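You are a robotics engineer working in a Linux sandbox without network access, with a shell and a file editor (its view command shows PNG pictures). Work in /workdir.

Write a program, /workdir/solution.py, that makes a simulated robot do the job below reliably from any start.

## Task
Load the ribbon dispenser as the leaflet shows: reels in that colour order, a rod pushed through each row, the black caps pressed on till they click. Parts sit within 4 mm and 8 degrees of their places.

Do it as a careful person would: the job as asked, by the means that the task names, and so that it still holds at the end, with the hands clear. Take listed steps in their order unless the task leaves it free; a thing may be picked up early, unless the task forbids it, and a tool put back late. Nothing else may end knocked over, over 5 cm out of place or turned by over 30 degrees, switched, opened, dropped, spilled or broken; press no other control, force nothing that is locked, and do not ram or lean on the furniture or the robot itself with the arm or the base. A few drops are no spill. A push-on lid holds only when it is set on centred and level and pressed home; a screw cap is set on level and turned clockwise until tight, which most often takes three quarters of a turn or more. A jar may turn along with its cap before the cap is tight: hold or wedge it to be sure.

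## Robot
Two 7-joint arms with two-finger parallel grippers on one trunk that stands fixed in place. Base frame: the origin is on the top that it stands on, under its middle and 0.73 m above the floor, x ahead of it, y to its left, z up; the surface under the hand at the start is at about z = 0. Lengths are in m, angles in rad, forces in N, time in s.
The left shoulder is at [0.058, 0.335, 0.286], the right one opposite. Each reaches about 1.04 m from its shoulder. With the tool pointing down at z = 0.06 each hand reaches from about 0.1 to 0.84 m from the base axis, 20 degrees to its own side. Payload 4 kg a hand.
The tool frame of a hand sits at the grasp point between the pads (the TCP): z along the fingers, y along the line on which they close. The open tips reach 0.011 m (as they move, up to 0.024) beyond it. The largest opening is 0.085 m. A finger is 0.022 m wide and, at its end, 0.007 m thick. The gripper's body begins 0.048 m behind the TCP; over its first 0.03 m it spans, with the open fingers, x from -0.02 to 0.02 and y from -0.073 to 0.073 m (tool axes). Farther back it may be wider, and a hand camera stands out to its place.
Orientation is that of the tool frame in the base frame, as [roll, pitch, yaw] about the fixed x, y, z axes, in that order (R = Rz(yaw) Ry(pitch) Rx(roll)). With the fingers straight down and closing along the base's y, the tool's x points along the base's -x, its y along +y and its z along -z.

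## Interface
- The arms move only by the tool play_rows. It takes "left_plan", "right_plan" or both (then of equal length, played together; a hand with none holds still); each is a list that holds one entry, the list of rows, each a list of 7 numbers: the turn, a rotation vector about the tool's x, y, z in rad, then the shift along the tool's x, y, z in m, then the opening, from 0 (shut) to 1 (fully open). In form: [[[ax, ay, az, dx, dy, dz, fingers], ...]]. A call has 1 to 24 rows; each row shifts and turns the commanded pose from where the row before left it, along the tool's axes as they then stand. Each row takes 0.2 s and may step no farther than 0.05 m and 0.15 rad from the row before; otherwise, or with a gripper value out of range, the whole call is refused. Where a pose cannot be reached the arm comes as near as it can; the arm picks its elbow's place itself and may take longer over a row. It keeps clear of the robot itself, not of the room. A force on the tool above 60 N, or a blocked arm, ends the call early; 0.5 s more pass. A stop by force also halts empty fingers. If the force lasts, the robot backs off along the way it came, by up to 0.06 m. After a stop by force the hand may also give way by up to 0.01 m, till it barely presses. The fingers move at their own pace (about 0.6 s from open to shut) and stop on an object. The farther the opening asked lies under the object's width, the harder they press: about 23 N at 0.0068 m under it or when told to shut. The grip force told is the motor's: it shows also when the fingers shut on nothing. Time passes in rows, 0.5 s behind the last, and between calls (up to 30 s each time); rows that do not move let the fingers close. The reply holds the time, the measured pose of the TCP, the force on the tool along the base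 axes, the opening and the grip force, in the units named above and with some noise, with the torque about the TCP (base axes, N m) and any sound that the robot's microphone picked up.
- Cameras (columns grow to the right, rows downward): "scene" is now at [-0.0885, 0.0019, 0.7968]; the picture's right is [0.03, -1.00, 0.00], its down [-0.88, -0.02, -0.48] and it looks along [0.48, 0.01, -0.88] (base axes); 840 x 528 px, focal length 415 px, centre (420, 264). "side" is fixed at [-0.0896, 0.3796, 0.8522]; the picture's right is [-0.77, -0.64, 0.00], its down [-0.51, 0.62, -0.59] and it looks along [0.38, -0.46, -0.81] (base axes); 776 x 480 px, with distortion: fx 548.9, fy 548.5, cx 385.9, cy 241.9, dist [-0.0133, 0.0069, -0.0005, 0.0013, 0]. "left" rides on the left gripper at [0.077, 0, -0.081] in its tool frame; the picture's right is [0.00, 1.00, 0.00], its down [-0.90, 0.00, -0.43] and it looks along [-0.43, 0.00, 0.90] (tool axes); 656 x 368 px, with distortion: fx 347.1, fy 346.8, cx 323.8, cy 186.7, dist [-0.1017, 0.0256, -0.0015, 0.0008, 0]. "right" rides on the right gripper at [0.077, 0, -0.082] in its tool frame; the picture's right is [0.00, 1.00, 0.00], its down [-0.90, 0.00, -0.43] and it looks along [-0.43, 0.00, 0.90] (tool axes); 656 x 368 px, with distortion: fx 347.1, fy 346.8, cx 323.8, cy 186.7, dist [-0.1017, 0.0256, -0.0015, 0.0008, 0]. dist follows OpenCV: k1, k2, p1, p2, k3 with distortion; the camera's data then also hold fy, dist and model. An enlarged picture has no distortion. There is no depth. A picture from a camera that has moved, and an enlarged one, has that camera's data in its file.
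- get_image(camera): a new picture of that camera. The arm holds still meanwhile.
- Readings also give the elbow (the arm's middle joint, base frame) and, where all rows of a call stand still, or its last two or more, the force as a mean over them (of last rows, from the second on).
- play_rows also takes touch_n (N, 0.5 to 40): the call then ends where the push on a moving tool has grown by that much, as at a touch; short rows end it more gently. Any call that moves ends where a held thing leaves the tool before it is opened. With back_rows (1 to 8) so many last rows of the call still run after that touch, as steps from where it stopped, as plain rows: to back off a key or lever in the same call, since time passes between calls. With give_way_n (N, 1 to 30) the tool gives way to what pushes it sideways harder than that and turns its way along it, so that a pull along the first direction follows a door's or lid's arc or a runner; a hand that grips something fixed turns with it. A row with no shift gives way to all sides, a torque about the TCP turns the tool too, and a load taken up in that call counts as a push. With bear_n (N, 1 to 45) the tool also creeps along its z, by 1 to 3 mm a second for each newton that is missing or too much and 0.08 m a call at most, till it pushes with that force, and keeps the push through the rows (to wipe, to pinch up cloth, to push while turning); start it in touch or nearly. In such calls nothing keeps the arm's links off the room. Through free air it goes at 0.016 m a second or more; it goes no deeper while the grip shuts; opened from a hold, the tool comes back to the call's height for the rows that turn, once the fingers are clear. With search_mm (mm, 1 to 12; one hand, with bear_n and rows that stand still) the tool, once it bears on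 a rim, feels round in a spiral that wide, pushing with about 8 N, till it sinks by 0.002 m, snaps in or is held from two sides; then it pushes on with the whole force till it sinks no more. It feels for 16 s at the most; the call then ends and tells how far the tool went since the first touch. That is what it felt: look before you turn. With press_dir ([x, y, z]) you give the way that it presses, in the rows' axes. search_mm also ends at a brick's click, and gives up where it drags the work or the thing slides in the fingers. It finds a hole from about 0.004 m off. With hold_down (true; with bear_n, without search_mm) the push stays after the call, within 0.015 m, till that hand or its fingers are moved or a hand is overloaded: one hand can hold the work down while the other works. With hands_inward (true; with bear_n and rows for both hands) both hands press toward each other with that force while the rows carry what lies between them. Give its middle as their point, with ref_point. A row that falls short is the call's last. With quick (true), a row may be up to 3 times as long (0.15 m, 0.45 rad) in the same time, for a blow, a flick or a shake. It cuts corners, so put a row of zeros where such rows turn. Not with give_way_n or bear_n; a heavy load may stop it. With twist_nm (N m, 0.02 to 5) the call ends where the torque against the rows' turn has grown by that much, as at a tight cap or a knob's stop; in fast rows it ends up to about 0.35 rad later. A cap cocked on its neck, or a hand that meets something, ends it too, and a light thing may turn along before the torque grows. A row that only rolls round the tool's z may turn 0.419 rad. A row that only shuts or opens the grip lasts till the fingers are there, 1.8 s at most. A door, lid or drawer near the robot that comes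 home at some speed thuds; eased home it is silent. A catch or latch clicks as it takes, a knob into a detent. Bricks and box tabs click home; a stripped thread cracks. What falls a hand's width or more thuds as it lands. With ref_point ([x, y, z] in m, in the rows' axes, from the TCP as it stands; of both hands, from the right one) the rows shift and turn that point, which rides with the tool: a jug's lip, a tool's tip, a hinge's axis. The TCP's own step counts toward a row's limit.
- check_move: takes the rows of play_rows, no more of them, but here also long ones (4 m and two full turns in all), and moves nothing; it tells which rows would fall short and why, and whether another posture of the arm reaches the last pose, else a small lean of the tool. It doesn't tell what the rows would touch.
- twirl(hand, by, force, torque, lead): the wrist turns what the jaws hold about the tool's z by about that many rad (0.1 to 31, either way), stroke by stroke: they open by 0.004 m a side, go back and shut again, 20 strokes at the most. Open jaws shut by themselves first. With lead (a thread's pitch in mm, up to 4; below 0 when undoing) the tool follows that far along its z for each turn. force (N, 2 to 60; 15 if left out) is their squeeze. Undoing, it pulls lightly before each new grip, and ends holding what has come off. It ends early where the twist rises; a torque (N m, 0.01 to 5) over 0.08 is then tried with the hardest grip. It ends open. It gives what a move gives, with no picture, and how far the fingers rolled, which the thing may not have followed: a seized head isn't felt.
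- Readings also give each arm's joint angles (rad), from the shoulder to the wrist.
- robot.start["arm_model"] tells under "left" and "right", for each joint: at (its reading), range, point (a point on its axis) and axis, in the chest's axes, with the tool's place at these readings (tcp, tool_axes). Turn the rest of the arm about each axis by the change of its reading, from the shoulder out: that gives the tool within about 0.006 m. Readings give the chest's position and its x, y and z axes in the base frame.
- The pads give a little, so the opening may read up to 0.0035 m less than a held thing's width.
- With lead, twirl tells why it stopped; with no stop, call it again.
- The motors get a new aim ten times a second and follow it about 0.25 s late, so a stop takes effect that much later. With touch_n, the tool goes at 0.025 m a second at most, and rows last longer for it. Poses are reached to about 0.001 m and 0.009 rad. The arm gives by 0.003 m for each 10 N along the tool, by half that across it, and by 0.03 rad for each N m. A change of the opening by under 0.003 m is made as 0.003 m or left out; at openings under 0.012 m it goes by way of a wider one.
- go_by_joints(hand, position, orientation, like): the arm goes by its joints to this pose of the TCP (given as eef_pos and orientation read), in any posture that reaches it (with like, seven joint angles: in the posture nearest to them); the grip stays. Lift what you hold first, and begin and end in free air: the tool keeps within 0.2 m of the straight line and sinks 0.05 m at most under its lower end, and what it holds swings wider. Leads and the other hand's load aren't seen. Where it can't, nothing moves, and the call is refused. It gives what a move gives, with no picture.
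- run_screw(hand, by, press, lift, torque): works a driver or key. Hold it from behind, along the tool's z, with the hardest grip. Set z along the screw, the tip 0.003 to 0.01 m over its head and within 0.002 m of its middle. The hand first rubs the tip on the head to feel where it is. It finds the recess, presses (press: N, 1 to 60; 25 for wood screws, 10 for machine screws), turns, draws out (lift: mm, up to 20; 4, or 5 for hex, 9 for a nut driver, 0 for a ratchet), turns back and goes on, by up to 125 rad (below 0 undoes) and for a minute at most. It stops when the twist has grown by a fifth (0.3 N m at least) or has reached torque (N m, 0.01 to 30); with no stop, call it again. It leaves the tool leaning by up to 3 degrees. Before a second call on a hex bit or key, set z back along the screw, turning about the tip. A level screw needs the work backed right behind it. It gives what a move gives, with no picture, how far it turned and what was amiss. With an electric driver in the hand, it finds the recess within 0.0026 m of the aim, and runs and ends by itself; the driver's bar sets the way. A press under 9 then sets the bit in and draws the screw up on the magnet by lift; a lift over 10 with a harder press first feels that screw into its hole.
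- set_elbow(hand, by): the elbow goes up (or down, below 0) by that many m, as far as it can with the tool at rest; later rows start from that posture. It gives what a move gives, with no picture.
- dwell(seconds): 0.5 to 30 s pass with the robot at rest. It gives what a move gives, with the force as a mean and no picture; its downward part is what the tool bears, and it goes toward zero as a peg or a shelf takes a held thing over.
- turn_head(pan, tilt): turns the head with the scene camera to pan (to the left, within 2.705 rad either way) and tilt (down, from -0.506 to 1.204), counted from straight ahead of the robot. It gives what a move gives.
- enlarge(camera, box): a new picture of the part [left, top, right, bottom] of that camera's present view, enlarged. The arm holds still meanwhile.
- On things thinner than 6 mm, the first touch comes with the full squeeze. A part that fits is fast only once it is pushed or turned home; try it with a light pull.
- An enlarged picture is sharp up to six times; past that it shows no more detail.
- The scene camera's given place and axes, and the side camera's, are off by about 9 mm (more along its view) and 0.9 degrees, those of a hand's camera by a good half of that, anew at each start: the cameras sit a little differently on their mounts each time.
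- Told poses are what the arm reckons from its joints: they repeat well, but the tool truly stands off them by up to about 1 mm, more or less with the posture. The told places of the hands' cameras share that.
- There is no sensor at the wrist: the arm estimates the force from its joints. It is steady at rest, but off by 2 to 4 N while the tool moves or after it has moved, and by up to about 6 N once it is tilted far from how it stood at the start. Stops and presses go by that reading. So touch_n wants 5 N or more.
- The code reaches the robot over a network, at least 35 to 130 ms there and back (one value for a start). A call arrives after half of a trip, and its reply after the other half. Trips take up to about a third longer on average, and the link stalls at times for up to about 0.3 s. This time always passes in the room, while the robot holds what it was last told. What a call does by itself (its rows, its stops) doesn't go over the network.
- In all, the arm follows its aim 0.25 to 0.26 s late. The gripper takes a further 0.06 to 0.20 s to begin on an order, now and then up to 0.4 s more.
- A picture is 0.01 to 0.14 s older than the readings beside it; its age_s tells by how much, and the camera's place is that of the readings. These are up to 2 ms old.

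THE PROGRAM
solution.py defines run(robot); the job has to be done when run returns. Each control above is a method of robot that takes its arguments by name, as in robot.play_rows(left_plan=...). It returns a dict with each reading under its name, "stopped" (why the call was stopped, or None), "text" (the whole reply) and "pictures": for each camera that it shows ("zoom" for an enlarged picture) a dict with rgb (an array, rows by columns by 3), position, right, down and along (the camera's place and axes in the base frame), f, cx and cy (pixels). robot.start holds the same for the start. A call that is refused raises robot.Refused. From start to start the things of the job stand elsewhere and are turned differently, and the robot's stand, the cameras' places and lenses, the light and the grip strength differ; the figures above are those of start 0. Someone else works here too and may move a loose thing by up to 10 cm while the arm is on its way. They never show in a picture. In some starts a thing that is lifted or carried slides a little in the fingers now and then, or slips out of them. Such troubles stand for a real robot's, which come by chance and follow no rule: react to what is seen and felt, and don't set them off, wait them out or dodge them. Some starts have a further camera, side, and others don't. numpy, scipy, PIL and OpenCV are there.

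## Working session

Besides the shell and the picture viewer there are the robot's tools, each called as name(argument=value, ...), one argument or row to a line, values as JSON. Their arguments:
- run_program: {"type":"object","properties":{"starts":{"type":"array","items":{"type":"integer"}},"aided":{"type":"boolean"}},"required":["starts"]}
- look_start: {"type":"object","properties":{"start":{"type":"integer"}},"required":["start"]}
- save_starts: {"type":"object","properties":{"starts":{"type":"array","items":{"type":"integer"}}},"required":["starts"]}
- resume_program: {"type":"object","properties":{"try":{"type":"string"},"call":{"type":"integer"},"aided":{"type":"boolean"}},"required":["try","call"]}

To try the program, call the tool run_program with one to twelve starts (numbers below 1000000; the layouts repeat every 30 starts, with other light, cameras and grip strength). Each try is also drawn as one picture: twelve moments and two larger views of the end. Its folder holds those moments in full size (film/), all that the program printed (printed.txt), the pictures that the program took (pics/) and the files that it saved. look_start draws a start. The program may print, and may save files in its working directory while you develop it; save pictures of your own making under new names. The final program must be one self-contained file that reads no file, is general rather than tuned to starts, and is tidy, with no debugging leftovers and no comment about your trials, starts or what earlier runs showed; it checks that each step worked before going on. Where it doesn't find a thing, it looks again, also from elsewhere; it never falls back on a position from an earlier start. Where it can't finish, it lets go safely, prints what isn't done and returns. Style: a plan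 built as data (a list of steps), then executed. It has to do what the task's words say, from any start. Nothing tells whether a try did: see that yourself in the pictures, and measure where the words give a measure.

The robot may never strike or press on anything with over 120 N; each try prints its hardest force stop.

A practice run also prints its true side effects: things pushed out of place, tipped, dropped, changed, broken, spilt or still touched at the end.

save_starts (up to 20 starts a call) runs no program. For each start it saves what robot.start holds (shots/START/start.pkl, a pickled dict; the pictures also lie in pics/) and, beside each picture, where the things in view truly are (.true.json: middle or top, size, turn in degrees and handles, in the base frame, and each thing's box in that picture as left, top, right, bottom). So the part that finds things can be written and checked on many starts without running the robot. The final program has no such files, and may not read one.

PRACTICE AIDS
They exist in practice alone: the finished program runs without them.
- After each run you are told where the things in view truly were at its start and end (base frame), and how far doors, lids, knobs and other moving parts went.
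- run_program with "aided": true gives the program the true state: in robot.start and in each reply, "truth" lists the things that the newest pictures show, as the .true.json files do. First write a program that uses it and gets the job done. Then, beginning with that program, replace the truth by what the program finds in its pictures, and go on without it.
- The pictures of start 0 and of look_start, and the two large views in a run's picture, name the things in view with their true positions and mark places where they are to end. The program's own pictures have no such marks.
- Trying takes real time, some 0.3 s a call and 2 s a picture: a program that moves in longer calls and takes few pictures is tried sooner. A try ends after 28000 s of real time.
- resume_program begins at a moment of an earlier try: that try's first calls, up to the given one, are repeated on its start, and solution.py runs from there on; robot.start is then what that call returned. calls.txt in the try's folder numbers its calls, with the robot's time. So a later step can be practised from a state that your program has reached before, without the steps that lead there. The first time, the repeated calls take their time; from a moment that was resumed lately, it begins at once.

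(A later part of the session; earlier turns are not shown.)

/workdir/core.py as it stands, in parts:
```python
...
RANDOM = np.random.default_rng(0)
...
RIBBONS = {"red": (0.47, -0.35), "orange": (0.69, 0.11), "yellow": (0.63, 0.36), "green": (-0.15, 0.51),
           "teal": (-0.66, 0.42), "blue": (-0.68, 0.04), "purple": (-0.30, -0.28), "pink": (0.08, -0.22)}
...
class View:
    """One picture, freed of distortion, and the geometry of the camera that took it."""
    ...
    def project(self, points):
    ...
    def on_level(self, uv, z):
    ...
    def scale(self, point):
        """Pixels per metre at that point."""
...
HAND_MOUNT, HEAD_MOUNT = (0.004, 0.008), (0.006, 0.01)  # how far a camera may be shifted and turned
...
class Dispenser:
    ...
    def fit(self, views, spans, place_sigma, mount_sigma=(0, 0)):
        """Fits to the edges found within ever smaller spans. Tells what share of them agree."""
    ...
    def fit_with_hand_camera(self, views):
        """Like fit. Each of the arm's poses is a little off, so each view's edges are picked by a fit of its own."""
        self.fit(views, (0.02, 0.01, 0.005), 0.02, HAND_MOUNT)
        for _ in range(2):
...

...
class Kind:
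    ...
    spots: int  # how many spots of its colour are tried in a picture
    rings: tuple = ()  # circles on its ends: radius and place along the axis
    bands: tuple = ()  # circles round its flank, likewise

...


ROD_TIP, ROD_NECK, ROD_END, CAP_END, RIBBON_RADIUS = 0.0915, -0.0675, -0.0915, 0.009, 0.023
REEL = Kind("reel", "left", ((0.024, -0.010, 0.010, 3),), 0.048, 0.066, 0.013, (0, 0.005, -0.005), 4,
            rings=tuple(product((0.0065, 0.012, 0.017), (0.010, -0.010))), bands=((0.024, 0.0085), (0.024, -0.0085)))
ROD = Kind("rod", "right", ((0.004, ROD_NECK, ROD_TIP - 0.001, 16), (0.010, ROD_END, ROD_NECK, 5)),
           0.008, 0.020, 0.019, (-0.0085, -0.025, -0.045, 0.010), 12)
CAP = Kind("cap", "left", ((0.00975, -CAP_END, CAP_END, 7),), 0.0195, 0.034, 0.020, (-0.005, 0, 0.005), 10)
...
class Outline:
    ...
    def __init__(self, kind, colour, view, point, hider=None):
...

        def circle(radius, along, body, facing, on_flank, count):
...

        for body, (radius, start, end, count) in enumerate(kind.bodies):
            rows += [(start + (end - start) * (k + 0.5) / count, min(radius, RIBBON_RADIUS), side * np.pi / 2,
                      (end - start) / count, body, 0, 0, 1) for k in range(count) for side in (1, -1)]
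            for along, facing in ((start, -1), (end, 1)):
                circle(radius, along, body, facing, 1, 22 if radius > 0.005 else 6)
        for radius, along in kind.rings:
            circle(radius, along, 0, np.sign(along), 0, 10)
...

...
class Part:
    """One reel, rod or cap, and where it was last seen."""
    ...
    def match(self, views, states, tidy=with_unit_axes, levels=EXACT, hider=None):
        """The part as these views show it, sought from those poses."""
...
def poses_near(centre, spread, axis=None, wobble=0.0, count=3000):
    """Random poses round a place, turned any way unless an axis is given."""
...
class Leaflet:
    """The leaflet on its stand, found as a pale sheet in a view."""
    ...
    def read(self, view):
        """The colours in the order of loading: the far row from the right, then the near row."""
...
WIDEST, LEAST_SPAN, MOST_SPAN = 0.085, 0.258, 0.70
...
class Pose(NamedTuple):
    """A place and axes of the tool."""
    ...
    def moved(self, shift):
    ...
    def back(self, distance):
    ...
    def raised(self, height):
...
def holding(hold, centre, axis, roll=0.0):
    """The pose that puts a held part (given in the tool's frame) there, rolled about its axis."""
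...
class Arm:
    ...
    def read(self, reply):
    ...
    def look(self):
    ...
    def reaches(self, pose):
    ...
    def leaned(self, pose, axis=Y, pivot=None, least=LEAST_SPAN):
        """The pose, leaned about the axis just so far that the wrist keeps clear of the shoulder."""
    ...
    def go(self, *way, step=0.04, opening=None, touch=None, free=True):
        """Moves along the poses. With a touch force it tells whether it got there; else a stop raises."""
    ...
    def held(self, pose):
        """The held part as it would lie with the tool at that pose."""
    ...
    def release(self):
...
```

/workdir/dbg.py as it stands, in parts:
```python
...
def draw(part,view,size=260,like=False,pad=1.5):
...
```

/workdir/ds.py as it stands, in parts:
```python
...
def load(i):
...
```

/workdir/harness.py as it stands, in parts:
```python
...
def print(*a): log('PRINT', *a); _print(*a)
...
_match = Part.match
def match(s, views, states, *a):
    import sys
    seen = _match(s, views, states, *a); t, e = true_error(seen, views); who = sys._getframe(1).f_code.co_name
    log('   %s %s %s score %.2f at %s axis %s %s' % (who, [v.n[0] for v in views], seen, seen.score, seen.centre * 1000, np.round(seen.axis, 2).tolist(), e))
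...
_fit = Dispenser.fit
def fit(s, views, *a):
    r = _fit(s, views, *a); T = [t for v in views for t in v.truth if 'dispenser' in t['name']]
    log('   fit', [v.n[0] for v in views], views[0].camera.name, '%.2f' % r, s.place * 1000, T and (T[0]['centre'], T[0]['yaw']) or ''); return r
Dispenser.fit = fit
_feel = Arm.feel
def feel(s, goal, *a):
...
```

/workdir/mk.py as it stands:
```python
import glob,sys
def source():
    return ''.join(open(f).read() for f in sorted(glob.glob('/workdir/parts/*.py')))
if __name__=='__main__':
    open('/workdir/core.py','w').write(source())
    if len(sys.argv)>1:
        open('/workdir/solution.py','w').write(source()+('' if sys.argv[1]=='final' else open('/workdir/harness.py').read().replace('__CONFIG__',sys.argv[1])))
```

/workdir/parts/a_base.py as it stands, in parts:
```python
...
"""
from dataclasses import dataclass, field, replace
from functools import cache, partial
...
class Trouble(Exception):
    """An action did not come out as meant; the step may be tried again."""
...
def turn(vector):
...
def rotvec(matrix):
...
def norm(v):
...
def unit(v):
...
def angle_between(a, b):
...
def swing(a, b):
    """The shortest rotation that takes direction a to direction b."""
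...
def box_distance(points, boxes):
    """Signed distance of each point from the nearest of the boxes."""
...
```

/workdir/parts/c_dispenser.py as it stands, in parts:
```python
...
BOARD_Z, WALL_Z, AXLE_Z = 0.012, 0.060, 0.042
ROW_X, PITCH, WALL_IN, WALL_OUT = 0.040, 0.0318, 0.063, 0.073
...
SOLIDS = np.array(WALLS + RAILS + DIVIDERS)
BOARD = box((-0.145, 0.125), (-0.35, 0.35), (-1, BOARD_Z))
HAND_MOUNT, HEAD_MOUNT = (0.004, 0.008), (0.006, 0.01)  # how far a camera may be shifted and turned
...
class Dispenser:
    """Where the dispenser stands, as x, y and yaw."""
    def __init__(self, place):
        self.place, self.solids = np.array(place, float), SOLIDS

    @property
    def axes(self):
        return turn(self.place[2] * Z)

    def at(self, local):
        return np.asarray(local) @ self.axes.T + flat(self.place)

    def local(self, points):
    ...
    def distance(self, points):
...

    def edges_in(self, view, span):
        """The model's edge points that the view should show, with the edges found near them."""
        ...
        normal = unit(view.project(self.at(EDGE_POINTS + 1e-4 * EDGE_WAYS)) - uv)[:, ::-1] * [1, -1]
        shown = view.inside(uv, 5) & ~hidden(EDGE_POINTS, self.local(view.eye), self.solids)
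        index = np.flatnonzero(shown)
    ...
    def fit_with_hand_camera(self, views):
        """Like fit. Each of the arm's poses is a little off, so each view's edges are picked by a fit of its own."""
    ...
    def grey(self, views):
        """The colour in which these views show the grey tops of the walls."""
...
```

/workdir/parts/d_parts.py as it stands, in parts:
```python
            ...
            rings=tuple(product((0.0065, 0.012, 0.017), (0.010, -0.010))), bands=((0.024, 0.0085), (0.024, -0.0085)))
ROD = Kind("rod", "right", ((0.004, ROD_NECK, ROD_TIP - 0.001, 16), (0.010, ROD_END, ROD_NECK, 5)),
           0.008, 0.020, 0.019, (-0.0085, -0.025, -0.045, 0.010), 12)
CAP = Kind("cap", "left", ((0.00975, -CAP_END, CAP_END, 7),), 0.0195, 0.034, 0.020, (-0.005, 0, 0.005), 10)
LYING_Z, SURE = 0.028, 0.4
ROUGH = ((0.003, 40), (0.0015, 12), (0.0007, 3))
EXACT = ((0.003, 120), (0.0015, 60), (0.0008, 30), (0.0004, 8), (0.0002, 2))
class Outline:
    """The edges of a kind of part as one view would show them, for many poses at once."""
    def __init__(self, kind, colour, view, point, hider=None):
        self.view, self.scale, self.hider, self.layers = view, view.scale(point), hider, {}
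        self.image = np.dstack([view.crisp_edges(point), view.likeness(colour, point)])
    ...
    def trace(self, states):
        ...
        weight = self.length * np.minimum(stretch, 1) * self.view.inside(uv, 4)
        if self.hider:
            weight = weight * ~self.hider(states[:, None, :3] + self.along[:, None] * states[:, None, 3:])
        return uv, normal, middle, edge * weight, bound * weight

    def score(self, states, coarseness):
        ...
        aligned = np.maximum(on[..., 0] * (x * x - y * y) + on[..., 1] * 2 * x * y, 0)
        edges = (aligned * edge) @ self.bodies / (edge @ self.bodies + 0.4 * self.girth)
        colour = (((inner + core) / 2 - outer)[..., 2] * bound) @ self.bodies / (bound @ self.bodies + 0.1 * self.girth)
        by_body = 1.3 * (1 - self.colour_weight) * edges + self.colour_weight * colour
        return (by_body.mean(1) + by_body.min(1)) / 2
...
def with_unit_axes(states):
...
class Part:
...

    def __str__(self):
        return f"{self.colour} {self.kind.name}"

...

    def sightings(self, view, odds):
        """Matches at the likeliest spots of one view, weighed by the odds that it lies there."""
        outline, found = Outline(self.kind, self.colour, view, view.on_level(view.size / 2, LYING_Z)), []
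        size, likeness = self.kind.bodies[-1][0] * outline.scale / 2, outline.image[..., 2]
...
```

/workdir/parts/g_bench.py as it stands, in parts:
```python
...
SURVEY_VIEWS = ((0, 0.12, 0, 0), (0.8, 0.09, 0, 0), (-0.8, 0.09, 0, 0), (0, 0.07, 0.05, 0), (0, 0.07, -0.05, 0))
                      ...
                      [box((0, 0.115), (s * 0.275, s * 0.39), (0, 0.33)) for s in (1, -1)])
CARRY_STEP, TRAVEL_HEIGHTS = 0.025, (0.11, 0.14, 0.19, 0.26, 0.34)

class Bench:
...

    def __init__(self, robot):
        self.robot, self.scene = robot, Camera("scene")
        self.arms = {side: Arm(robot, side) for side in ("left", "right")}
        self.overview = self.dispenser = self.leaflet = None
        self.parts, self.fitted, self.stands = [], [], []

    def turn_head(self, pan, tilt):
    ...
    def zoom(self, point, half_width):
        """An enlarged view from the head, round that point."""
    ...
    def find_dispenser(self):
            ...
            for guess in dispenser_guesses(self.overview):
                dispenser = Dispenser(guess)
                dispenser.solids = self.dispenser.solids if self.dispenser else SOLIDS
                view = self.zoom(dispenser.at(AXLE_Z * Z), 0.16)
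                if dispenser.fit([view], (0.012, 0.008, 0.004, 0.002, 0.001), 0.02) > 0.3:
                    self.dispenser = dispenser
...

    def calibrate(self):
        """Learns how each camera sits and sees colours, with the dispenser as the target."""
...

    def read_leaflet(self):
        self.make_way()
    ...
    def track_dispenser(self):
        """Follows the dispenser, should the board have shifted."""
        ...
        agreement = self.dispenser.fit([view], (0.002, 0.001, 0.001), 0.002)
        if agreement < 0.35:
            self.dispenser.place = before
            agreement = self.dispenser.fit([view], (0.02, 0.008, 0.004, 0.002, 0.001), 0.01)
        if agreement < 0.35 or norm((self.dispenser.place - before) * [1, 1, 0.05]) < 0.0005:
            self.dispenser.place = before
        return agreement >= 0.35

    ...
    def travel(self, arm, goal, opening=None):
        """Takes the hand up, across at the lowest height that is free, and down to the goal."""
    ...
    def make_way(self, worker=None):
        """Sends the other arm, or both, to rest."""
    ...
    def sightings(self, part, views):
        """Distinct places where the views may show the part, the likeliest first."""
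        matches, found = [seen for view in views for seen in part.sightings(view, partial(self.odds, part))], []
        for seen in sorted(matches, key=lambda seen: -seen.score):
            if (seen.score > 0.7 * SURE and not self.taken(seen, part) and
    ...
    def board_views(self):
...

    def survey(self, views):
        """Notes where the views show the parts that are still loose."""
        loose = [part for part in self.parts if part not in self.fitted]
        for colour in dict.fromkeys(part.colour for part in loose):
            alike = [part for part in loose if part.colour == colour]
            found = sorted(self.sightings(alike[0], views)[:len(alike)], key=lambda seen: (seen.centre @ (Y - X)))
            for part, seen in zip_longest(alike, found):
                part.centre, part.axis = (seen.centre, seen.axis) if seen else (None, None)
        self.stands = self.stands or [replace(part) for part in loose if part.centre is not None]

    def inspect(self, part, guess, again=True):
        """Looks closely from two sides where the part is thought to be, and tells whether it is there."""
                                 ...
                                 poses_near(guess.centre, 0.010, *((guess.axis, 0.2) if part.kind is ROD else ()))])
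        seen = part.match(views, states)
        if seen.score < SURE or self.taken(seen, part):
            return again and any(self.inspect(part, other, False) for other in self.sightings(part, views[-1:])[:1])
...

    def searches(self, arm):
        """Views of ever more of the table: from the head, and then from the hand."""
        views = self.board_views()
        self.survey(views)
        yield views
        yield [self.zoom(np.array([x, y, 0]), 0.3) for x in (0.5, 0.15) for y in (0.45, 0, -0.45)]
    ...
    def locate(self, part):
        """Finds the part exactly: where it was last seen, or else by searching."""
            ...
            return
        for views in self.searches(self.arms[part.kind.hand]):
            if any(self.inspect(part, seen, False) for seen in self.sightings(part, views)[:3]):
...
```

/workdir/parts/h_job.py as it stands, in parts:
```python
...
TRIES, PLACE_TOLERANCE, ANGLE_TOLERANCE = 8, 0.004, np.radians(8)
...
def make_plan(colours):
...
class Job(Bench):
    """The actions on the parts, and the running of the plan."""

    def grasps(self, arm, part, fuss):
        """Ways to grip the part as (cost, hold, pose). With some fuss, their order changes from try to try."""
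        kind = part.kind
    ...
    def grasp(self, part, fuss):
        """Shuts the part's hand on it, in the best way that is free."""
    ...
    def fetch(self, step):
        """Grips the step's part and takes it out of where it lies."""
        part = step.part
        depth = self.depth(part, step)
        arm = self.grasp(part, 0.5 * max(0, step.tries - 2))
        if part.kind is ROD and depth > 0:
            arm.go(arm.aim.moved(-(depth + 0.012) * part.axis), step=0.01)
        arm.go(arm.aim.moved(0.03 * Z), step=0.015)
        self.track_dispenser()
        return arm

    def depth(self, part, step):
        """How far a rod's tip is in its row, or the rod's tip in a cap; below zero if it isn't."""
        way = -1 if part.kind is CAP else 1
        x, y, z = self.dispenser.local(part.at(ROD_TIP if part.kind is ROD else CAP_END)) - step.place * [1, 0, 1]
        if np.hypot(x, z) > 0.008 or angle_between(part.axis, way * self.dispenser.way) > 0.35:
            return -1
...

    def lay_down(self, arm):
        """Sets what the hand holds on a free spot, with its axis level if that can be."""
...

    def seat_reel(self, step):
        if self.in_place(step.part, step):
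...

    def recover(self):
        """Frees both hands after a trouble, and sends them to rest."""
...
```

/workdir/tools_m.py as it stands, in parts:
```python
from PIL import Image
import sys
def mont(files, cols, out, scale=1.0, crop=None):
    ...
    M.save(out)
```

```bash
cd /workdir && python3 - <<'E'
import re
p='parts/c_dispenser.py'; s=open(p).read()
s=s.replace("self.fit(views, (0.02, 0.01, 0.005), 0.02, HAND_MOUNT)","self.fit(views, (0.024, 0.012, 0.012, 0.006, 0.006), 0.02, HAND_MOUNT)")
open(p,'w').write(s)
p='parts/d_parts.py'; s=open(p).read()
s=s.replace("""    rings: tuple = ()  # circles""","""    bevel: float = 0.0  # of its ends
    rings: tuple = ()  # circles""")
s=s.replace("""            rows += [(start + (end - start) * (k + 0.5) / count, min(radius, RIBBON_RADIUS), side * np.pi / 2,
                      (end - start) / count, body, 0, 0, 1) for k in range(count) for side in (1, -1)]
            for along, facing in ((start, -1), (end, 1)):
                circle(radius, along, body, facing, 1, 22 if radius > 0.005 else 6)
""","""            straight = end - start - 2 * kind.bevel
            rows += [(start + kind.bevel + straight * (k + 0.5) / count, min(radius, RIBBON_RADIUS), side * np.pi / 2,
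                      straight / count, body, 0, 0, 1) for k in range(count) for side in (1, -1)]
            for along, facing in ((start, -1), (end, 1)):
                circle(radius - kind.bevel, along, body, facing, 1, 22 if radius > 0.005 else 6)
""")
open(p,'w').write(s)
E
python3 mk.py; cat > t5.py <<'E'
import pickle,ds,time,sys
from dbg import *
import core
cal=pickle.load(open('cal.pkl','rb')); ims=[]
data=[]
for i in range(8):
    d=ds.load(i); cams,Ds=cal[i]; D=d['D']
    data.append({tag:(D+np.array(c)/1000,[View(d[tag+str(k)],cams['left' if tag[0]=='l' else 'right']) for k in range(2)]) for tag,c in [('l_cap',(-113,124,22)),('r_rod',(-82,-218,27))]})
def test(kind,col,tag,show=False):
    setattr(core,kind.name.upper(),kind)
    E=[]
    for i,dd in enumerate(data):
        c,vs=dd[tag]; g=c+RANDOM.normal(size=3)*.005
        p=Part(kind,col).match(vs,poses_near(g,.008) if kind.name!='rod' else poses_near(g,.008,Y,.08))
        E.append([p.score*100,*(p.centre-c)*1000,*np.degrees(p.axis[[0,2]]*np.sign(p.axis[1])),p.axis[1]])
        if show and i in(1,5):
            for v in vs:
                if kind.name=='rod':
                    ims.append(draw(p,v,520)[130:390])
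                else: ims.append(np.hstack([draw(p,v),draw(p,v,like=True)]))
    print(kind.bodies,kind.bevel,kind.bands,'\n  ',np.mean(E,0),np.std(E,0))
for b,bands in ((0,()),(.001,()),(.002,())): test(replace(ROD,bevel=b,bands=bands,bodies=((0.004,ROD_NECK,ROD_TIP,16),(0.010,ROD_END,ROD_NECK,5))),'wood','r_rod',b==.002)
for b in (0,.0007,.0014): test(replace(CAP,bevel=b),'black','l_cap',b==.0007)
mont(ims,2,'v/a.png')
E
python3 t5.py
```

```text
((0.004, -0.0675, 0.0915, 16), (0.01, -0.0915, -0.0675, 5)) 0 () 
   [53.6 -0.7 -1.3 -1.1  0.1  5.1  1. ] [4.1 0.6 4.1 1.3 0.3 1.8 0. ]
((0.004, -0.0675, 0.0915, 16), (0.01, -0.0915, -0.0675, 5)) 0.001 () 
   [56.5 -0.7  0.4 -0.6  0.1  3.7  1. ] [4.6 0.6 0.9 1.3 0.2 0.5 0. ]
((0.004, -0.0675, 0.0915, 16), (0.01, -0.0915, -0.0675, 5)) 0.002 () 
   [57.2 -0.8  1.6 -2.4 -0.1  1.1  1. ] [4.  0.7 0.9 3.2 0.2 2.2 0. ]
((0.00975, -0.009, 0.009, 7),) 0 () 
   [51.  -0.4  0.3 -2.9  0.1 -0.8 -1. ] [2.5 0.7 0.5 1.2 0.8 0.4 0. ]
((0.00975, -0.009, 0.009, 7),) 0.0007 () 
   [53.1 -0.4 -0.3 -1.4  0.6 -2.7 -1. ] [2.7 0.7 0.6 0.6 0.5 0.4 0. ]
((0.00975, -0.009, 0.009, 7),) 0.0014 () 
   [50.5 -0.4 -0.9 -0.1  0.8 -4.4 -1. ] [3.2 0.6 0.8 0.7 0.6 0.4 0. ]
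```

View /workdir/v/a.png

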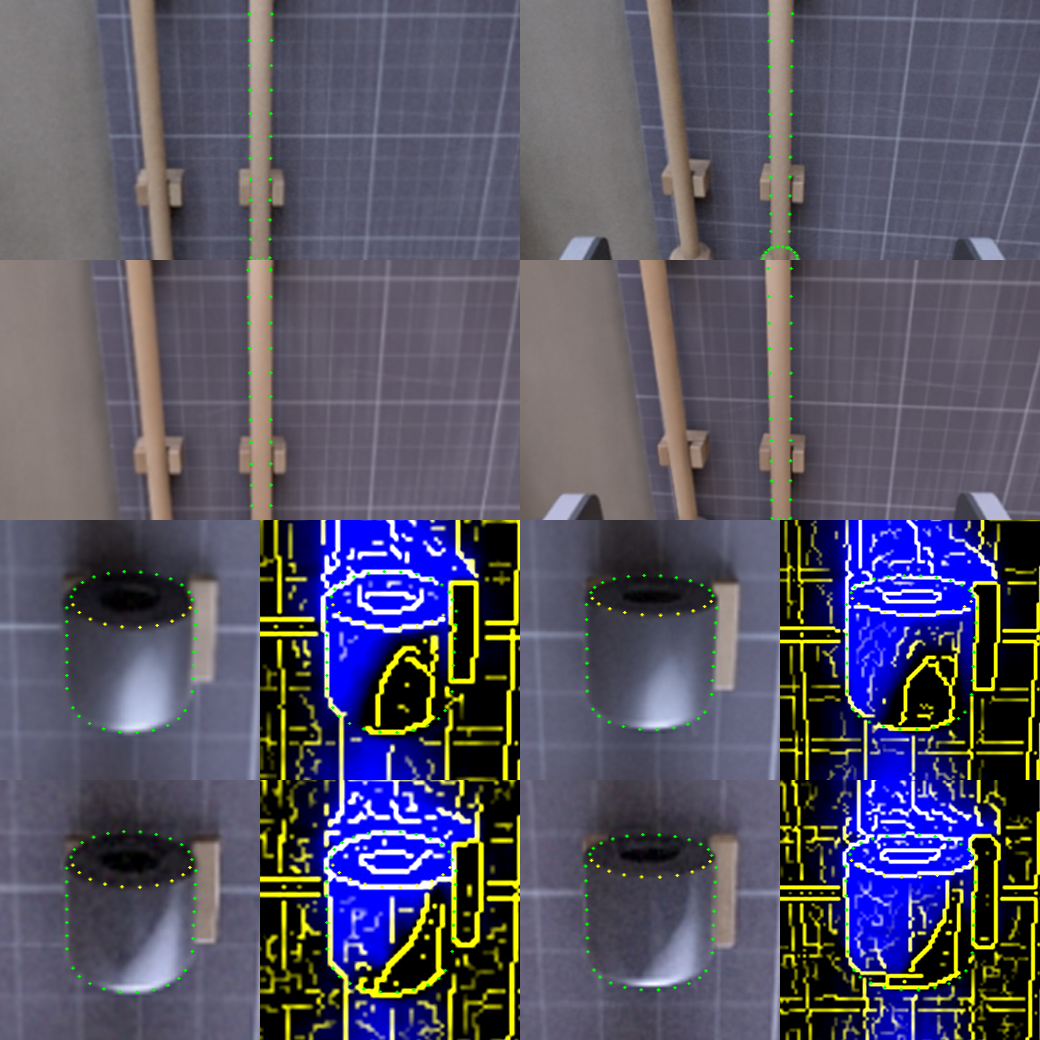

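```bash
cd /workdir && python3 - <<'E'
def edit(p,*pairs):
    s=open(p).read()
    for a,b in pairs:
        assert s.count(a)==1,(p,a,s.count(a))
        s=s.replace(a,b)
    open(p,'w').write(s)
open('ed.py','w').write('''def edit(p,*pairs):
    p='/workdir/'+p; s=open(p).read()
    for a,b in pairs:
        assert s.count(a)==1,(p,a,s.count(a))
        s=s.replace(a,b)
    open(p,'w').write(s)
def between(p,a,b,new):
    p='/workdir/'+p; s=open(p).read(); assert s.count(a)==1,(a,s.count(a)); i=s.index(a); j=s.index(b,i+1) if b else len(s)
    open(p,'w').write(s[:i]+new+s[j:])
''')
E
python3 - <<'E'
import sys; sys.path.insert(0,'/workdir')
from ed import *
edit('parts/c_dispenser.py',("""    def edges_in(self""",'''    def hides(self, points):
        """Which of the points lie on the axle of a row, past its first wall."""
        x, y, z = np.moveaxis(self.local(points), -1, 0)
        return (np.hypot(abs(x) - ROW_X, z - AXLE_Z) < 0.006) & (y > -WALL_OUT + 0.003) & (y < WALL_OUT + 0.025)

    def edges_in(self'''))
edit('parts/d_parts.py',
("(0.004, ROD_NECK, ROD_TIP - 0.001, 16)","(0.004, ROD_NECK, ROD_TIP, 16)"),
("(-0.0085, -0.025, -0.045, 0.010), 12)","(-0.0085, -0.025, -0.045, 0.010), 12, bevel=0.001)"),
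("(-0.005, 0, 0.005), 10)","(-0.005, 0, 0.005), 10, bevel=0.0007)"),
("""        if self.hider:
            weight = weight * ~self.hider(states[:, None, :3] + self.along[:, None] * states[:, None, 3:])
""",""),
("""        edges = (aligned * edge) @ self.bodies / (edge @ self.bodies + 0.4 * self.girth)
        colour = (((inner + core) / 2 - outer)[..., 2] * bound) @ self.bodies / (bound @ self.bodies + 0.1 * self.girth)
""","""        coloured = ((inner + core) / 2 - outer)[..., 2]
        if self.hider:
            unseen = self.hider(states[:, None, :3] + self.along[:, None] * states[:, None, 3:]) & (self.radius < 0.005)
            aligned[unseen] = coloured[unseen] = UNSEEN
        edges = (aligned * edge) @ self.bodies / (edge @ self.bodies + 0.4 * self.girth)
        colour = (coloured * bound) @ self.bodies / (bound @ self.bodies + 0.1 * self.girth)
"""),
("LYING_Z, SURE = 0.028, 0.4\n","LYING_Z = 0.028\nSURE, UNSEEN = 0.4, 0.55  # the score of a match that is trusted, and of a piece of shaft that can't be seen\n"),
("self.view, self.scale, self.hider, self.layers = view, view.scale(point), hider, {}","self.view, self.scale, self.layers = view, view.scale(point), {}\n        self.hider = hider if kind is ROD else None"),
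("def sightings(self, view, odds):","def sightings(self, view, odds, hider):"),
("outline, found = Outline(self.kind, self.colour, view, view.on_level(view.size / 2, LYING_Z)), []","outline, found = Outline(self.kind, self.colour, view, view.on_level(view.size / 2, LYING_Z), hider), []"),
)
between('parts/g_bench.py',"    def calibrate(self):","    def read_leaflet",'''    def calibrate_hand(self, arm):
        """Learns how a hand's camera sits and sees colours, and tells where it finds the dispenser."""
        self.make_way(arm)
        views = []
        for angle, height, x, y in SURVEY_VIEWS:
            target = self.dispenser.at([x, y, AXLE_Z])
            arm.go(arm.leaned(Pose(target + height * Z, turn(angle * Z) @ arm.rest.R), pivot=target), opening=WIDEST)
            views.append(arm.look())
        arm.camera.mount, found = np.zeros(6), Dispenser(self.dispenser.place)
        if found.fit_with_hand_camera(views) < AGREED:
            raise Trouble(f"the {arm.side} camera's views of the dispenser don't agree")
        arm.camera.grey = found.grey(views)
        return found

    def calibrate(self):
        """Finds the dispenser, and with it as the target learns how each camera sits and sees colours."""
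        self.make_way()
        self.find_dispenser()
        view = self.zoom(self.dispenser.at(AXLE_Z * Z), 0.16)
        ray = view.ray(view.project(self.dispenser.at(AXLE_Z * Z)))
        right, self.dispenser = [self.calibrate_hand(self.arms[side]) for side in ("right", "left")]
        if norm(right.at(0 * Z) - self.dispenser.at(0 * Z)) > 0.005:
            raise Trouble("the hands' cameras don't agree where the dispenser is")
        self.scene.mount[3:] += rotvec(swing(ray, self.dispenser.at(AXLE_Z * Z) - view.eye)) @ view.told_axes
        if self.dispenser.fit([view], (0.004, 0.003, 0.002, 0.001, 0.001), 0, HEAD_MOUNT) < AGREED:
            raise Trouble("the head's view of the dispenser doesn't agree with the hands'")
        self.scene.grey = self.dispenser.grey([view])

''')
edit('parts/g_bench.py',
("""                dispenser = Dispenser(guess)
                dispenser.solids = self.dispenser.solids if self.dispenser else SOLIDS
""","""                dispenser = Dispenser(guess)
"""),
("if agreement < 0.35:","if agreement < AGREED:"),("if agreement < 0.35 or","if agreement < AGREED or"),("return agreement >= 0.35","return agreement >= AGREED"),
("(0.012, 0.008, 0.004, 0.002, 0.001), 0.02) > 0.3:","(0.012, 0.008, 0.004, 0.002, 0.001), 0.02) > 0.75 * AGREED:"),
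("CARRY_STEP, TRAVEL_HEIGHTS =","AGREED = 0.35  # the share of the dispenser's edges that a fit has to find\nCARRY_STEP, TRAVEL_HEIGHTS ="),
("""        matches, found = [seen for view in views for seen in part.sightings(view, partial(self.odds, part))], []
""","""        odds, found = partial(self.odds, part), []
        matches = [seen for view in views for seen in part.sightings(view, odds, self.dispenser.hides)]
"""),
("""            found = sorted(self.sightings(alike[0], views)[:len(alike)], key=lambda seen: (seen.centre @ (Y - X)))
            for part, seen in zip_longest(alike, found):
""","""            found = [seen for seen in self.sightings(alike[0], views)[:len(alike)] if seen.score > SURE]
            for part, seen in zip_longest(alike, sorted(found, key=lambda seen: seen.centre @ (Y - X))):
"""),
("seen = part.match(views, states)\n","seen = part.match(views, states, hider=self.dispenser.hides)\n"),
)
edit('parts/c_dispenser.py',("self.place, self.solids = np.array(place, float), SOLIDS","self.place = np.array(place, float)"),("self.local(view.eye), self.solids)","self.local(view.eye), SOLIDS)"))
between('parts/h_job.py',"    def lay_down(self, arm):","    def seat_reel",'''    def resting_poses(self, arm):
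        """Poses that set the held part on a free spot of the board, as (cost, pose)."""
        things = [part for part in self.parts + self.stands if part is not arm.part and part.centre is not None]
        axes = [turn(angle * Z) @ self.dispenser.way for angle in np.arange(8) * np.pi / 4] + [Z, -Z]
        for x, y, axis in product((-0.08, -0.02, 0.04), np.linspace(-0.28, 0.28, 9), axes):
            lain = replace(arm.hold, centre=self.dispenser.at([x, y, 0]), axis=axis)
            lain.centre += (BOARD_Z - lain.points()[:, 2].min()) * Z
            points = lain.points()
            room = min(0.08, box_distance(self.dispenser.local(points), SOLIDS).min(),
                       *(thing.distance(points).min() for thing in things))
            for roll in np.arange(-3, 3.2, 0.25) if room > 0.02 else ():
                pose = holding(arm.hold, lain.centre, axis, roll)
                effort = 0.3 * norm(rotvec(pose.R.T @ arm.aim.R)) + norm(pose.p - arm.aim.p)
                if pose.tilt < 1.0:
                    yield 5 * abs(axis[2]) + pose.tilt + effort - 25 * room, pose

    def lay_down(self, arm):
        """Sets what the hand holds on a free spot, with its axis level if that can be."""
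        for _, pose in sorted(self.resting_poses(arm), key=lambda option: option[0]):
            if arm.reaches(pose) and self.room(arm, pose, arm.hold.kind.opening) > -0.001:
                self.travel(arm, pose.moved(0.025 * Z))
                arm.feel(pose.moved(-0.012 * Z), 6, 0.002, 0.003)
                arm.release()
                return
        raise Trouble(f"there is no free spot for the {arm.part}")

    def in_place(self, seen, step):
        return (norm(seen.centre - self.dispenser.at(step.place)) < PLACE_TOLERANCE and
                abs(seen.axis @ self.dispenser.way) > np.cos(ANGLE_TOLERANCE))

    def shows_done(self, view, step):
        """Whether the view bears out the step's part in its place, and no pose near it much better."""
        place, way = self.dispenser.at(step.place), step.sense * self.dispenser.way

        def match(shift, wobble):
            low, high = np.r_[place - shift, way - wobble], np.r_[place + shift, way + wobble]
            return step.part.match([view], RANDOM.uniform(low, high, (1500, 6)),
                                   lambda states: with_unit_axes(np.clip(states, low, high)), EXACT[1:-1],
                                   self.dispenser.hides).score

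        return match(0.002, 0.03) > max(0.75 * SURE, 0.8 * match(0.012, 0.3))

''')
edit('parts/h_job.py',
('''    def __str__(self):
        return f"{self.part} of''','''    @property
    def sense(self):
        """How the part's axis ends, along the rods or against them."""
        return -1 if self.part.kind is CAP else 1

    def __str__(self):
        return f"{self.part} of'''),
("""        way = -1 if part.kind is CAP else 1
""",""),("angle_between(part.axis, way * self.dispenser.way)","angle_between(part.axis, step.sense * self.dispenser.way)"),
("""        if part.kind is ROD and depth > 0:
            arm.go(arm.aim.moved(-(depth + 0.012) * part.axis), step=0.01)
        arm.go(arm.aim.moved(0.03 * Z), step=0.015)
        self.track_dispenser()
        return arm
""","""        self.lift(arm)
        self.track_dispenser()
        return arm

    def lift(self, arm):
        \"\"\"Raises what the hand holds, once a rod's tip is drawn out of its row.\"\"\"
        tip = arm.held(arm.pose).at(ROD_TIP)
        if arm.part.kind is ROD and self.dispenser.hides(tip):
            arm.go(arm.aim.moved(-(self.dispenser.local(tip)[1] + WALL_OUT + 0.012) * self.dispenser.way), step=0.01)
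        arm.go(arm.aim.moved(0.03 * Z), step=0.015)
"""),
("""        part = step.part
        depth = self.depth(part, step)
        arm = self.grasp(part, 0.5""","""        arm = self.grasp(step.part, 0.5"""),
)
between('parts/h_job.py',"    def recover(self):",None,'''    def free_hands(self):
        """Draws the hands back from the work, has them set down what they hold, and sends them to rest."""
        for arm in self.arms.values():
            if arm.part:
                self.lift(arm)
            elif arm.aim.p[2] < TRAVEL_HEIGHTS[0]:
                arm.go(arm.aim.back(0.05), step=0.02)
        for arm in self.arms.values():
            if arm.part:
                self.make_way(arm)
                self.lay_down(arm)
                arm.go(arm.aim.back(0.05), step=0.02)
        self.make_way()

    def review(self):
        """Looks over all that is fitted, and takes up again any step whose part isn't seen in place."""
        self.free_hands()
        if not self.track_dispenser():
            self.find_dispenser()
        view = self.zoom(self.dispenser.at(AXLE_Z * Z), 0.16)
        for step in self.plan:
            part = step.part
            if part in self.fitted and not self.shows_done(view, step):
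                part.centre = self.dispenser.at(step.place)
                if not (self.inspect(part, replace(part)) and self.in_place(part, step)):
                    print(f"{step}: no longer seen in place")
                    self.fitted.remove(part)
        self.make_way()

    def perform(self, step):
        step.tries += 1
        self.locate(step.part)
        step.action(self, step)
        step.part.centre, step.part.axis = self.dispenser.at(step.place), step.sense * self.dispenser.way
        self.fitted.append(step.part)

    def undone(self):
        return [step for step in self.plan if step.part not in self.fitted]

    def persist(self, action):
        """Runs an action, up to three times if it meets with trouble."""
        for left in (2, 1, 0):
            try:
                return action()
            except self.troubles as trouble:
                if not left:
                    raise
                print(f"Once more: {trouble}")

    def execute(self, plan):
        """Takes the steps in their order, with a review after each sort of part and after any trouble."""
        self.plan, self.parts = plan, [step.part for step in plan]
        self.survey(self.board_views())
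        while self.undone():
            step = self.undone()[0]
            if step.tries == TRIES:
                raise Trouble(f"the {step} failed {TRIES} times")
            try:
                self.perform(step)
                if any(other.part.kind is step.part.kind for other in self.undone()):
                    continue
            except self.troubles as trouble:
                print(f"{step}: {trouble}")
            self.persist(self.review)

    def give_up(self):
        """Leaves the hands empty and clear. What can't be set on a free spot is set down where it is."""
        with suppress(*self.troubles):
            self.free_hands()
        for arm in self.arms.values():
            with suppress(*self.troubles):
                if arm.part:
                    arm.feel(arm.aim.moved(-arm.aim.p[2] * Z), 6, 0.002)
                    arm.release()
                arm.go(arm.aim.raised(0.2))


def run(robot):
    job = Job(robot)
    try:
        job.persist(job.ready_arms)
        job.persist(job.calibrate)
        job.execute(make_plan(job.persist(job.read_leaflet)))
        print("Done: the dispenser is loaded.")
    except job.troubles as trouble:
        job.give_up()
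        print(f"Stopped: {trouble}")
        print("Not done:", ", ".join(map(str, job.undone())) or ("the last check" if job.plan else "the whole job"))
''')
edit('parts/h_job.py',('''    def grasps(self, arm, part, fuss):
        """Ways to grip the part as (cost, hold, pose).''','''    def __init__(self, robot):
        super().__init__(robot)
        self.plan, self.troubles = [], (Trouble, robot.Refused)

    def grasps(self, arm, part, fuss):
        """Ways to grip the part as (cost, pose).'''))
edit('parts/a_base.py',("from dataclasses","from contextlib import suppress\nfrom dataclasses"))
edit('harness.py',("def match(s, views, states, *a):","def match(s, views, states, *a, **kw):"),("seen = _match(s, views, states, *a);","seen = _match(s, views, states, *a, **kw);"),
("""def fit(s, views, *a):
    r = _fit(s, views, *a);""","""def fit(s, views, *a):
    r = _fit(s, views, *a)
    if a[1] == 0.003: return r
    pass;"""))
E
cd /workdir && python3 mk.py '{}' && cat > t11.py <<'E'
from dbg import *
import ds,time
cal=pickle.load(open('cal.pkl','rb'))
class R: Refused=KeyError
r=R(); r.start=pickle.load(open(f'shots/0/start.pkl','rb'))
i=2; d=ds.load(i); cams,Ds=cal[i]; D=d['D']; b=Job(r); b.dispenser=Ds['left']; b.leaflet=Leaflet(View(d['scene'],cams['scene']))
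vs=[View(d[k],cams['scene']) for k in('z_left','z_right')]
b.parts=[s.part for s in make_plan(list(RIBBONS))]; b.survey(vs); print(D,[(str(p),None if p.centre is None else np.round((p.centre-D)*1000).tolist()) for p in b.parts[7:]])
for part,ax in((b.parts[0],X),(b.parts[0],unit(X+Z*.7)),(b.parts[0],Z),(b.parts[8],X),(b.parts[8],-X),(b.parts[10],X),(b.parts[10],Z)):
    arm=b.arms[part.kind.hand]; arm.aim=arm.rest; arm.part=part; arm.hold=Part(part.kind,part.colour,part.kind.depth*Z,ax); t=time.time()
    O=sorted(b.resting_poses(arm),key=lambda o:o[0])
    for c,pose in O:
        if arm.reaches(pose) and b.room(arm,pose,part.kind.opening)>-.001: h=arm.held(pose); print(part,ax,len(O),round(c,2),(h.centre-D)*1000,h.axis,round(pose.tilt,2),round(time.time()-t,1)); break
    else: print(part,ax,len(O),'none')
E
python3 t11.py
```

```text
[ 0.3 -0.1  0. ] [('pink reel', [-43.0, 266.0, 32.0]), ('wood rod', [-80.0, -223.0, 19.0]), ('wood rod', [-126.0, -219.0, 27.0]), ('black cap', [52.0, 291.0, 29.0]), ('black cap', [-124.0, 175.0, 46.0])]
red reel [1. 0. 0.] 336 -1.25 [  40.1 -210.8   35.5] [ 0. -1.  0.] 0.0 0.5
red reel [0.8 0.  0.6] 486 -0.46 [  40.1 -210.8   35.2] [ 0. -1.  0.] 0.61 0.5
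red reel [0. 0. 1.] 150 3.78 [  40.1 -210.8   22. ] [ 0.  0. -1.] 0.0 0.4
wood rod [1. 0. 0.] 147 -1.67 [  40.2 -280.8   22. ] [-0.  1.  0.] 0.0 0.7
wood rod [-1. -0. -0.] 147 -1.67 [  40.2 -280.8   22. ] [ 0. -1.  0.] 0.0 0.7
black cap [1. 0. 0.] 336 -1.25 [  40.1 -210.8   21.6] [ 0. -1.  0.] 0.0 0.5
black cap [0. 0. 1.] 150 3.77 [  40.1 -210.8   21. ] [ 0.  0. -1.] 0.0 0.5
```

```bash
cd /workdir && python3 - <<'E'
from ed import *
edit('parts/h_job.py',
("product((-0.08, -0.02, 0.04), np.linspace(-0.28, 0.28, 9), axes)","product((-0.02, 0.02, 0.06), np.linspace(-0.28, 0.28, 9), axes)"),
("""            room = min(0.08, box_distance(self.dispenser.local(points), SOLIDS).min(),
                       *(thing.distance(points).min() for thing in things))
""","""            room = min(0.08, self.dispenser.free_round(points), *(thing.distance(points).min() for thing in things))
"""),
("""        self.survey(self.board_views())
""","""        self.survey(self.board_views(), REEL, ROD)
        self.stands = [replace(part) for part in self.parts]
"""))
edit('parts/c_dispenser.py',("""    def hides(self""",'''    def free_round(self, points):
        """How far the points keep from the dispenser, and within the edges of its board."""
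        local = self.local(points)
        return min(box_distance(local, SOLIDS).min(), -box_distance(local - 0.5 * Z, BOARD[None]).max())

    def hides(self'''))
edit('parts/g_bench.py',
('''    def survey(self, views):
        """Notes where the views show the parts that are still loose."""
        loose = [part for part in self.parts if part not in self.fitted]
''','''    def survey(self, views, *kinds):
        """Notes where the views show the parts of these kinds that are still loose."""
        loose = [part for part in self.parts if part.kind in kinds and part not in self.fitted]
'''),
("""        self.stands = self.stands or [replace(part) for part in loose if part.centre is not None]
""",""),
("def searches(self, arm):","def searches(self, kind):"),
("""        views = self.board_views()
        self.survey(views)
""","""        arm, views = self.arms[kind.hand], self.board_views()
        self.survey(views, kind)
"""),
("self.searches(self.arms[part.kind.hand])","self.searches(part.kind)"))
E
python3 mk.py '{}'
```

```text
(no output)
```

run_program(
  starts=[1,11],
  aided=true,
)

```text
start 1: the program ran to its end; ended at 589 s after 307 calls; force stops 0; side effects: none; picture: runs/016_start1/film.png
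truly, at the start (base frame, m): green ribbon reel middle [0.292, 0.346, 0.036], turned 0.0 degrees; teal ribbon reel middle [0.387, 0.19, 0.036], turned 0.0 degrees; blue ribbon reel middle [0.292, 0.242, 0.036], turned 0.0 degrees; purple ribbon reel middle [0.387, 0.294, 0.036], turned 0.0 degrees; wooden rod middle [0.253, -0.188, 0.027], turned -157.0 degrees; pink ribbon reel middle [0.292, 0.294, 0.036], turned 0.0 degrees; red ribbon reel middle [0.387, 0.346, 0.036], turned 0.0 degrees; orange ribbon reel middle [0.292, 0.19, 0.036], turned 0.0 degrees; yellow ribbon reel middle [0.387, 0.242, 0.036], turned 0.0 degrees; wooden rod middle [0.211, -0.188, 0.027], turned -157.0 degrees; black end cap middle [0.222, 0.154, 0.022], turned 0.0 degrees; black end cap middle [0.222, 0.209, 0.022], turned 0.0 degrees; ribbon dispenser middle [0.335, 0.03, 0.036], turned -90.0 degrees; ribbon leaflet middle [0.599, -0.017, 0.133], turned -86.0 degrees; ribbon work board middle [0.325, 0.03, 0.013], turned -90.0 degrees
truly, at the end (base frame, m): green ribbon reel middle [0.296, 0.079, 0.042], turned 0.0 degrees; teal ribbon reel middle [0.296, 0.047, 0.042], turned 0.0 degrees; blue ribbon reel middle [0.296, 0.015, 0.042], turned 0.0 degrees; purple ribbon reel middle [0.296, -0.017, 0.042], turned 0.0 degrees; wooden rod middle [0.375, 0.025, 0.041], turned -180.0 degrees; pink ribbon reel middle [0.374, 0.079, 0.042], turned -180.0 degrees; red ribbon reel middle [0.375, 0.047, 0.042], turned 0.0 degrees; orange ribbon reel middle [0.376, 0.015, 0.042], turned 0.0 degrees; yellow ribbon reel middle [0.376, -0.017, 0.042], turned 0.0 degrees; wooden rod middle [0.295, 0.025, 0.041], turned -180.0 degrees; black end cap middle [0.222, 0.154, 0.022], turned 0.0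 degrees; black end cap middle [0.222, 0.209, 0.022], turned 0.0 degrees
black cap of the far row: the fingers did not shut on the black cap as they should
black cap of the far row: the fingers can't get at the black cap
black cap of the far row: the fingers can't get at the black cap
black cap of the far row: the fingers can't get at the black cap
black cap of the far row: the fingers can't get at the black cap
black cap of the far row: the fingers can't get at the black cap
black cap of the far row: the fingers can't get at the black cap
black cap of the far row: the fingers can't get at the black cap
Stopped: the black cap of the far row failed 8 times
Not done: black cap of the far row, black cap of the near row

start 11: the program ran to its end; ended at 604 s after 338 calls; force stops 0; side effects: none; picture: runs/016_start11/film.png
truly, at the start (base frame, m): green ribbon reel middle [0.242, 0.296, 0.036], turned 0.0 degrees; teal ribbon reel middle [0.337, 0.14, 0.036], turned 0.0 degrees; blue ribbon reel middle [0.242, 0.192, 0.036], turned 0.0 degrees; purple ribbon reel middle [0.337, 0.244, 0.036], turned 0.0 degrees; wooden rod middle [0.203, -0.238, 0.027], turned -157.0 degrees; pink ribbon reel middle [0.242, 0.244, 0.036], turned 0.0 degrees; red ribbon reel middle [0.337, 0.296, 0.036], turned 0.0 degrees; orange ribbon reel middle [0.242, 0.14, 0.036], turned 0.0 degrees; yellow ribbon reel middle [0.337, 0.192, 0.036], turned 0.0 degrees; wooden rod middle [0.161, -0.238, 0.027], turned -157.0 degrees; black end cap middle [0.172, 0.104, 0.022], turned 0.0 degrees; black end cap middle [0.172, 0.159, 0.022], turned 0.0 degrees; ribbon leaflet middle [0.532, -0.029, 0.133], turned -89.0 degrees; ribbon dispenser middle [0.285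, -0.02, 0.036], turned -90.0 degrees; ribbon work board middle [0.275, -0.02, 0.013], turned -90.0 degrees
truly, at the end (base frame, m): green ribbon reel middle [0.244, 0.028, 0.042], turned -180.0 degrees; teal ribbon reel middle [0.245, -0.003, 0.042], turned 0.0 degrees; blue ribbon reel middle [0.245, -0.035, 0.042], turned 180.0 degrees; purple ribbon reel middle [0.246, -0.067, 0.042], turned 0.0 degrees; wooden rod middle [0.325, -0.025, 0.041], turned -180.0 degrees; pink ribbon reel middle [0.324, 0.029, 0.042], turned 180.0 degrees; red ribbon reel middle [0.325, -0.003, 0.042], turned 0.0 degrees; orange ribbon reel middle [0.326, -0.036, 0.042], turned 0.0 degrees; yellow ribbon reel middle [0.326, -0.067, 0.042], turned 0.0 degrees; wooden rod middle [0.245, -0.025, 0.041], turned -180.0 degrees; black end cap middle [0.172, 0.104, 0.022], turned 0.0 degrees; black end cap middle [0.172, 0.159, 0.022], turned 0.0 degrees
black cap of the far row: something is in the way to the black cap
black cap of the far row: the fingers did not shut on the black cap as they should
black cap of the far row: the fingers did not shut on the black cap as they should
black cap of the far row: the fingers did not shut on the black cap as they should
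black cap of the far row: the fingers did not shut on the black cap as they should
black cap of the far row: the fingers did not shut on the black cap as they should
black cap of the far row: the left arm fell short of its aim
black cap of the far row: the left arm fell short of its aim
Stopped: the black cap of the far row failed 8 times
Not done: black cap of the far row, black cap of the near row
```

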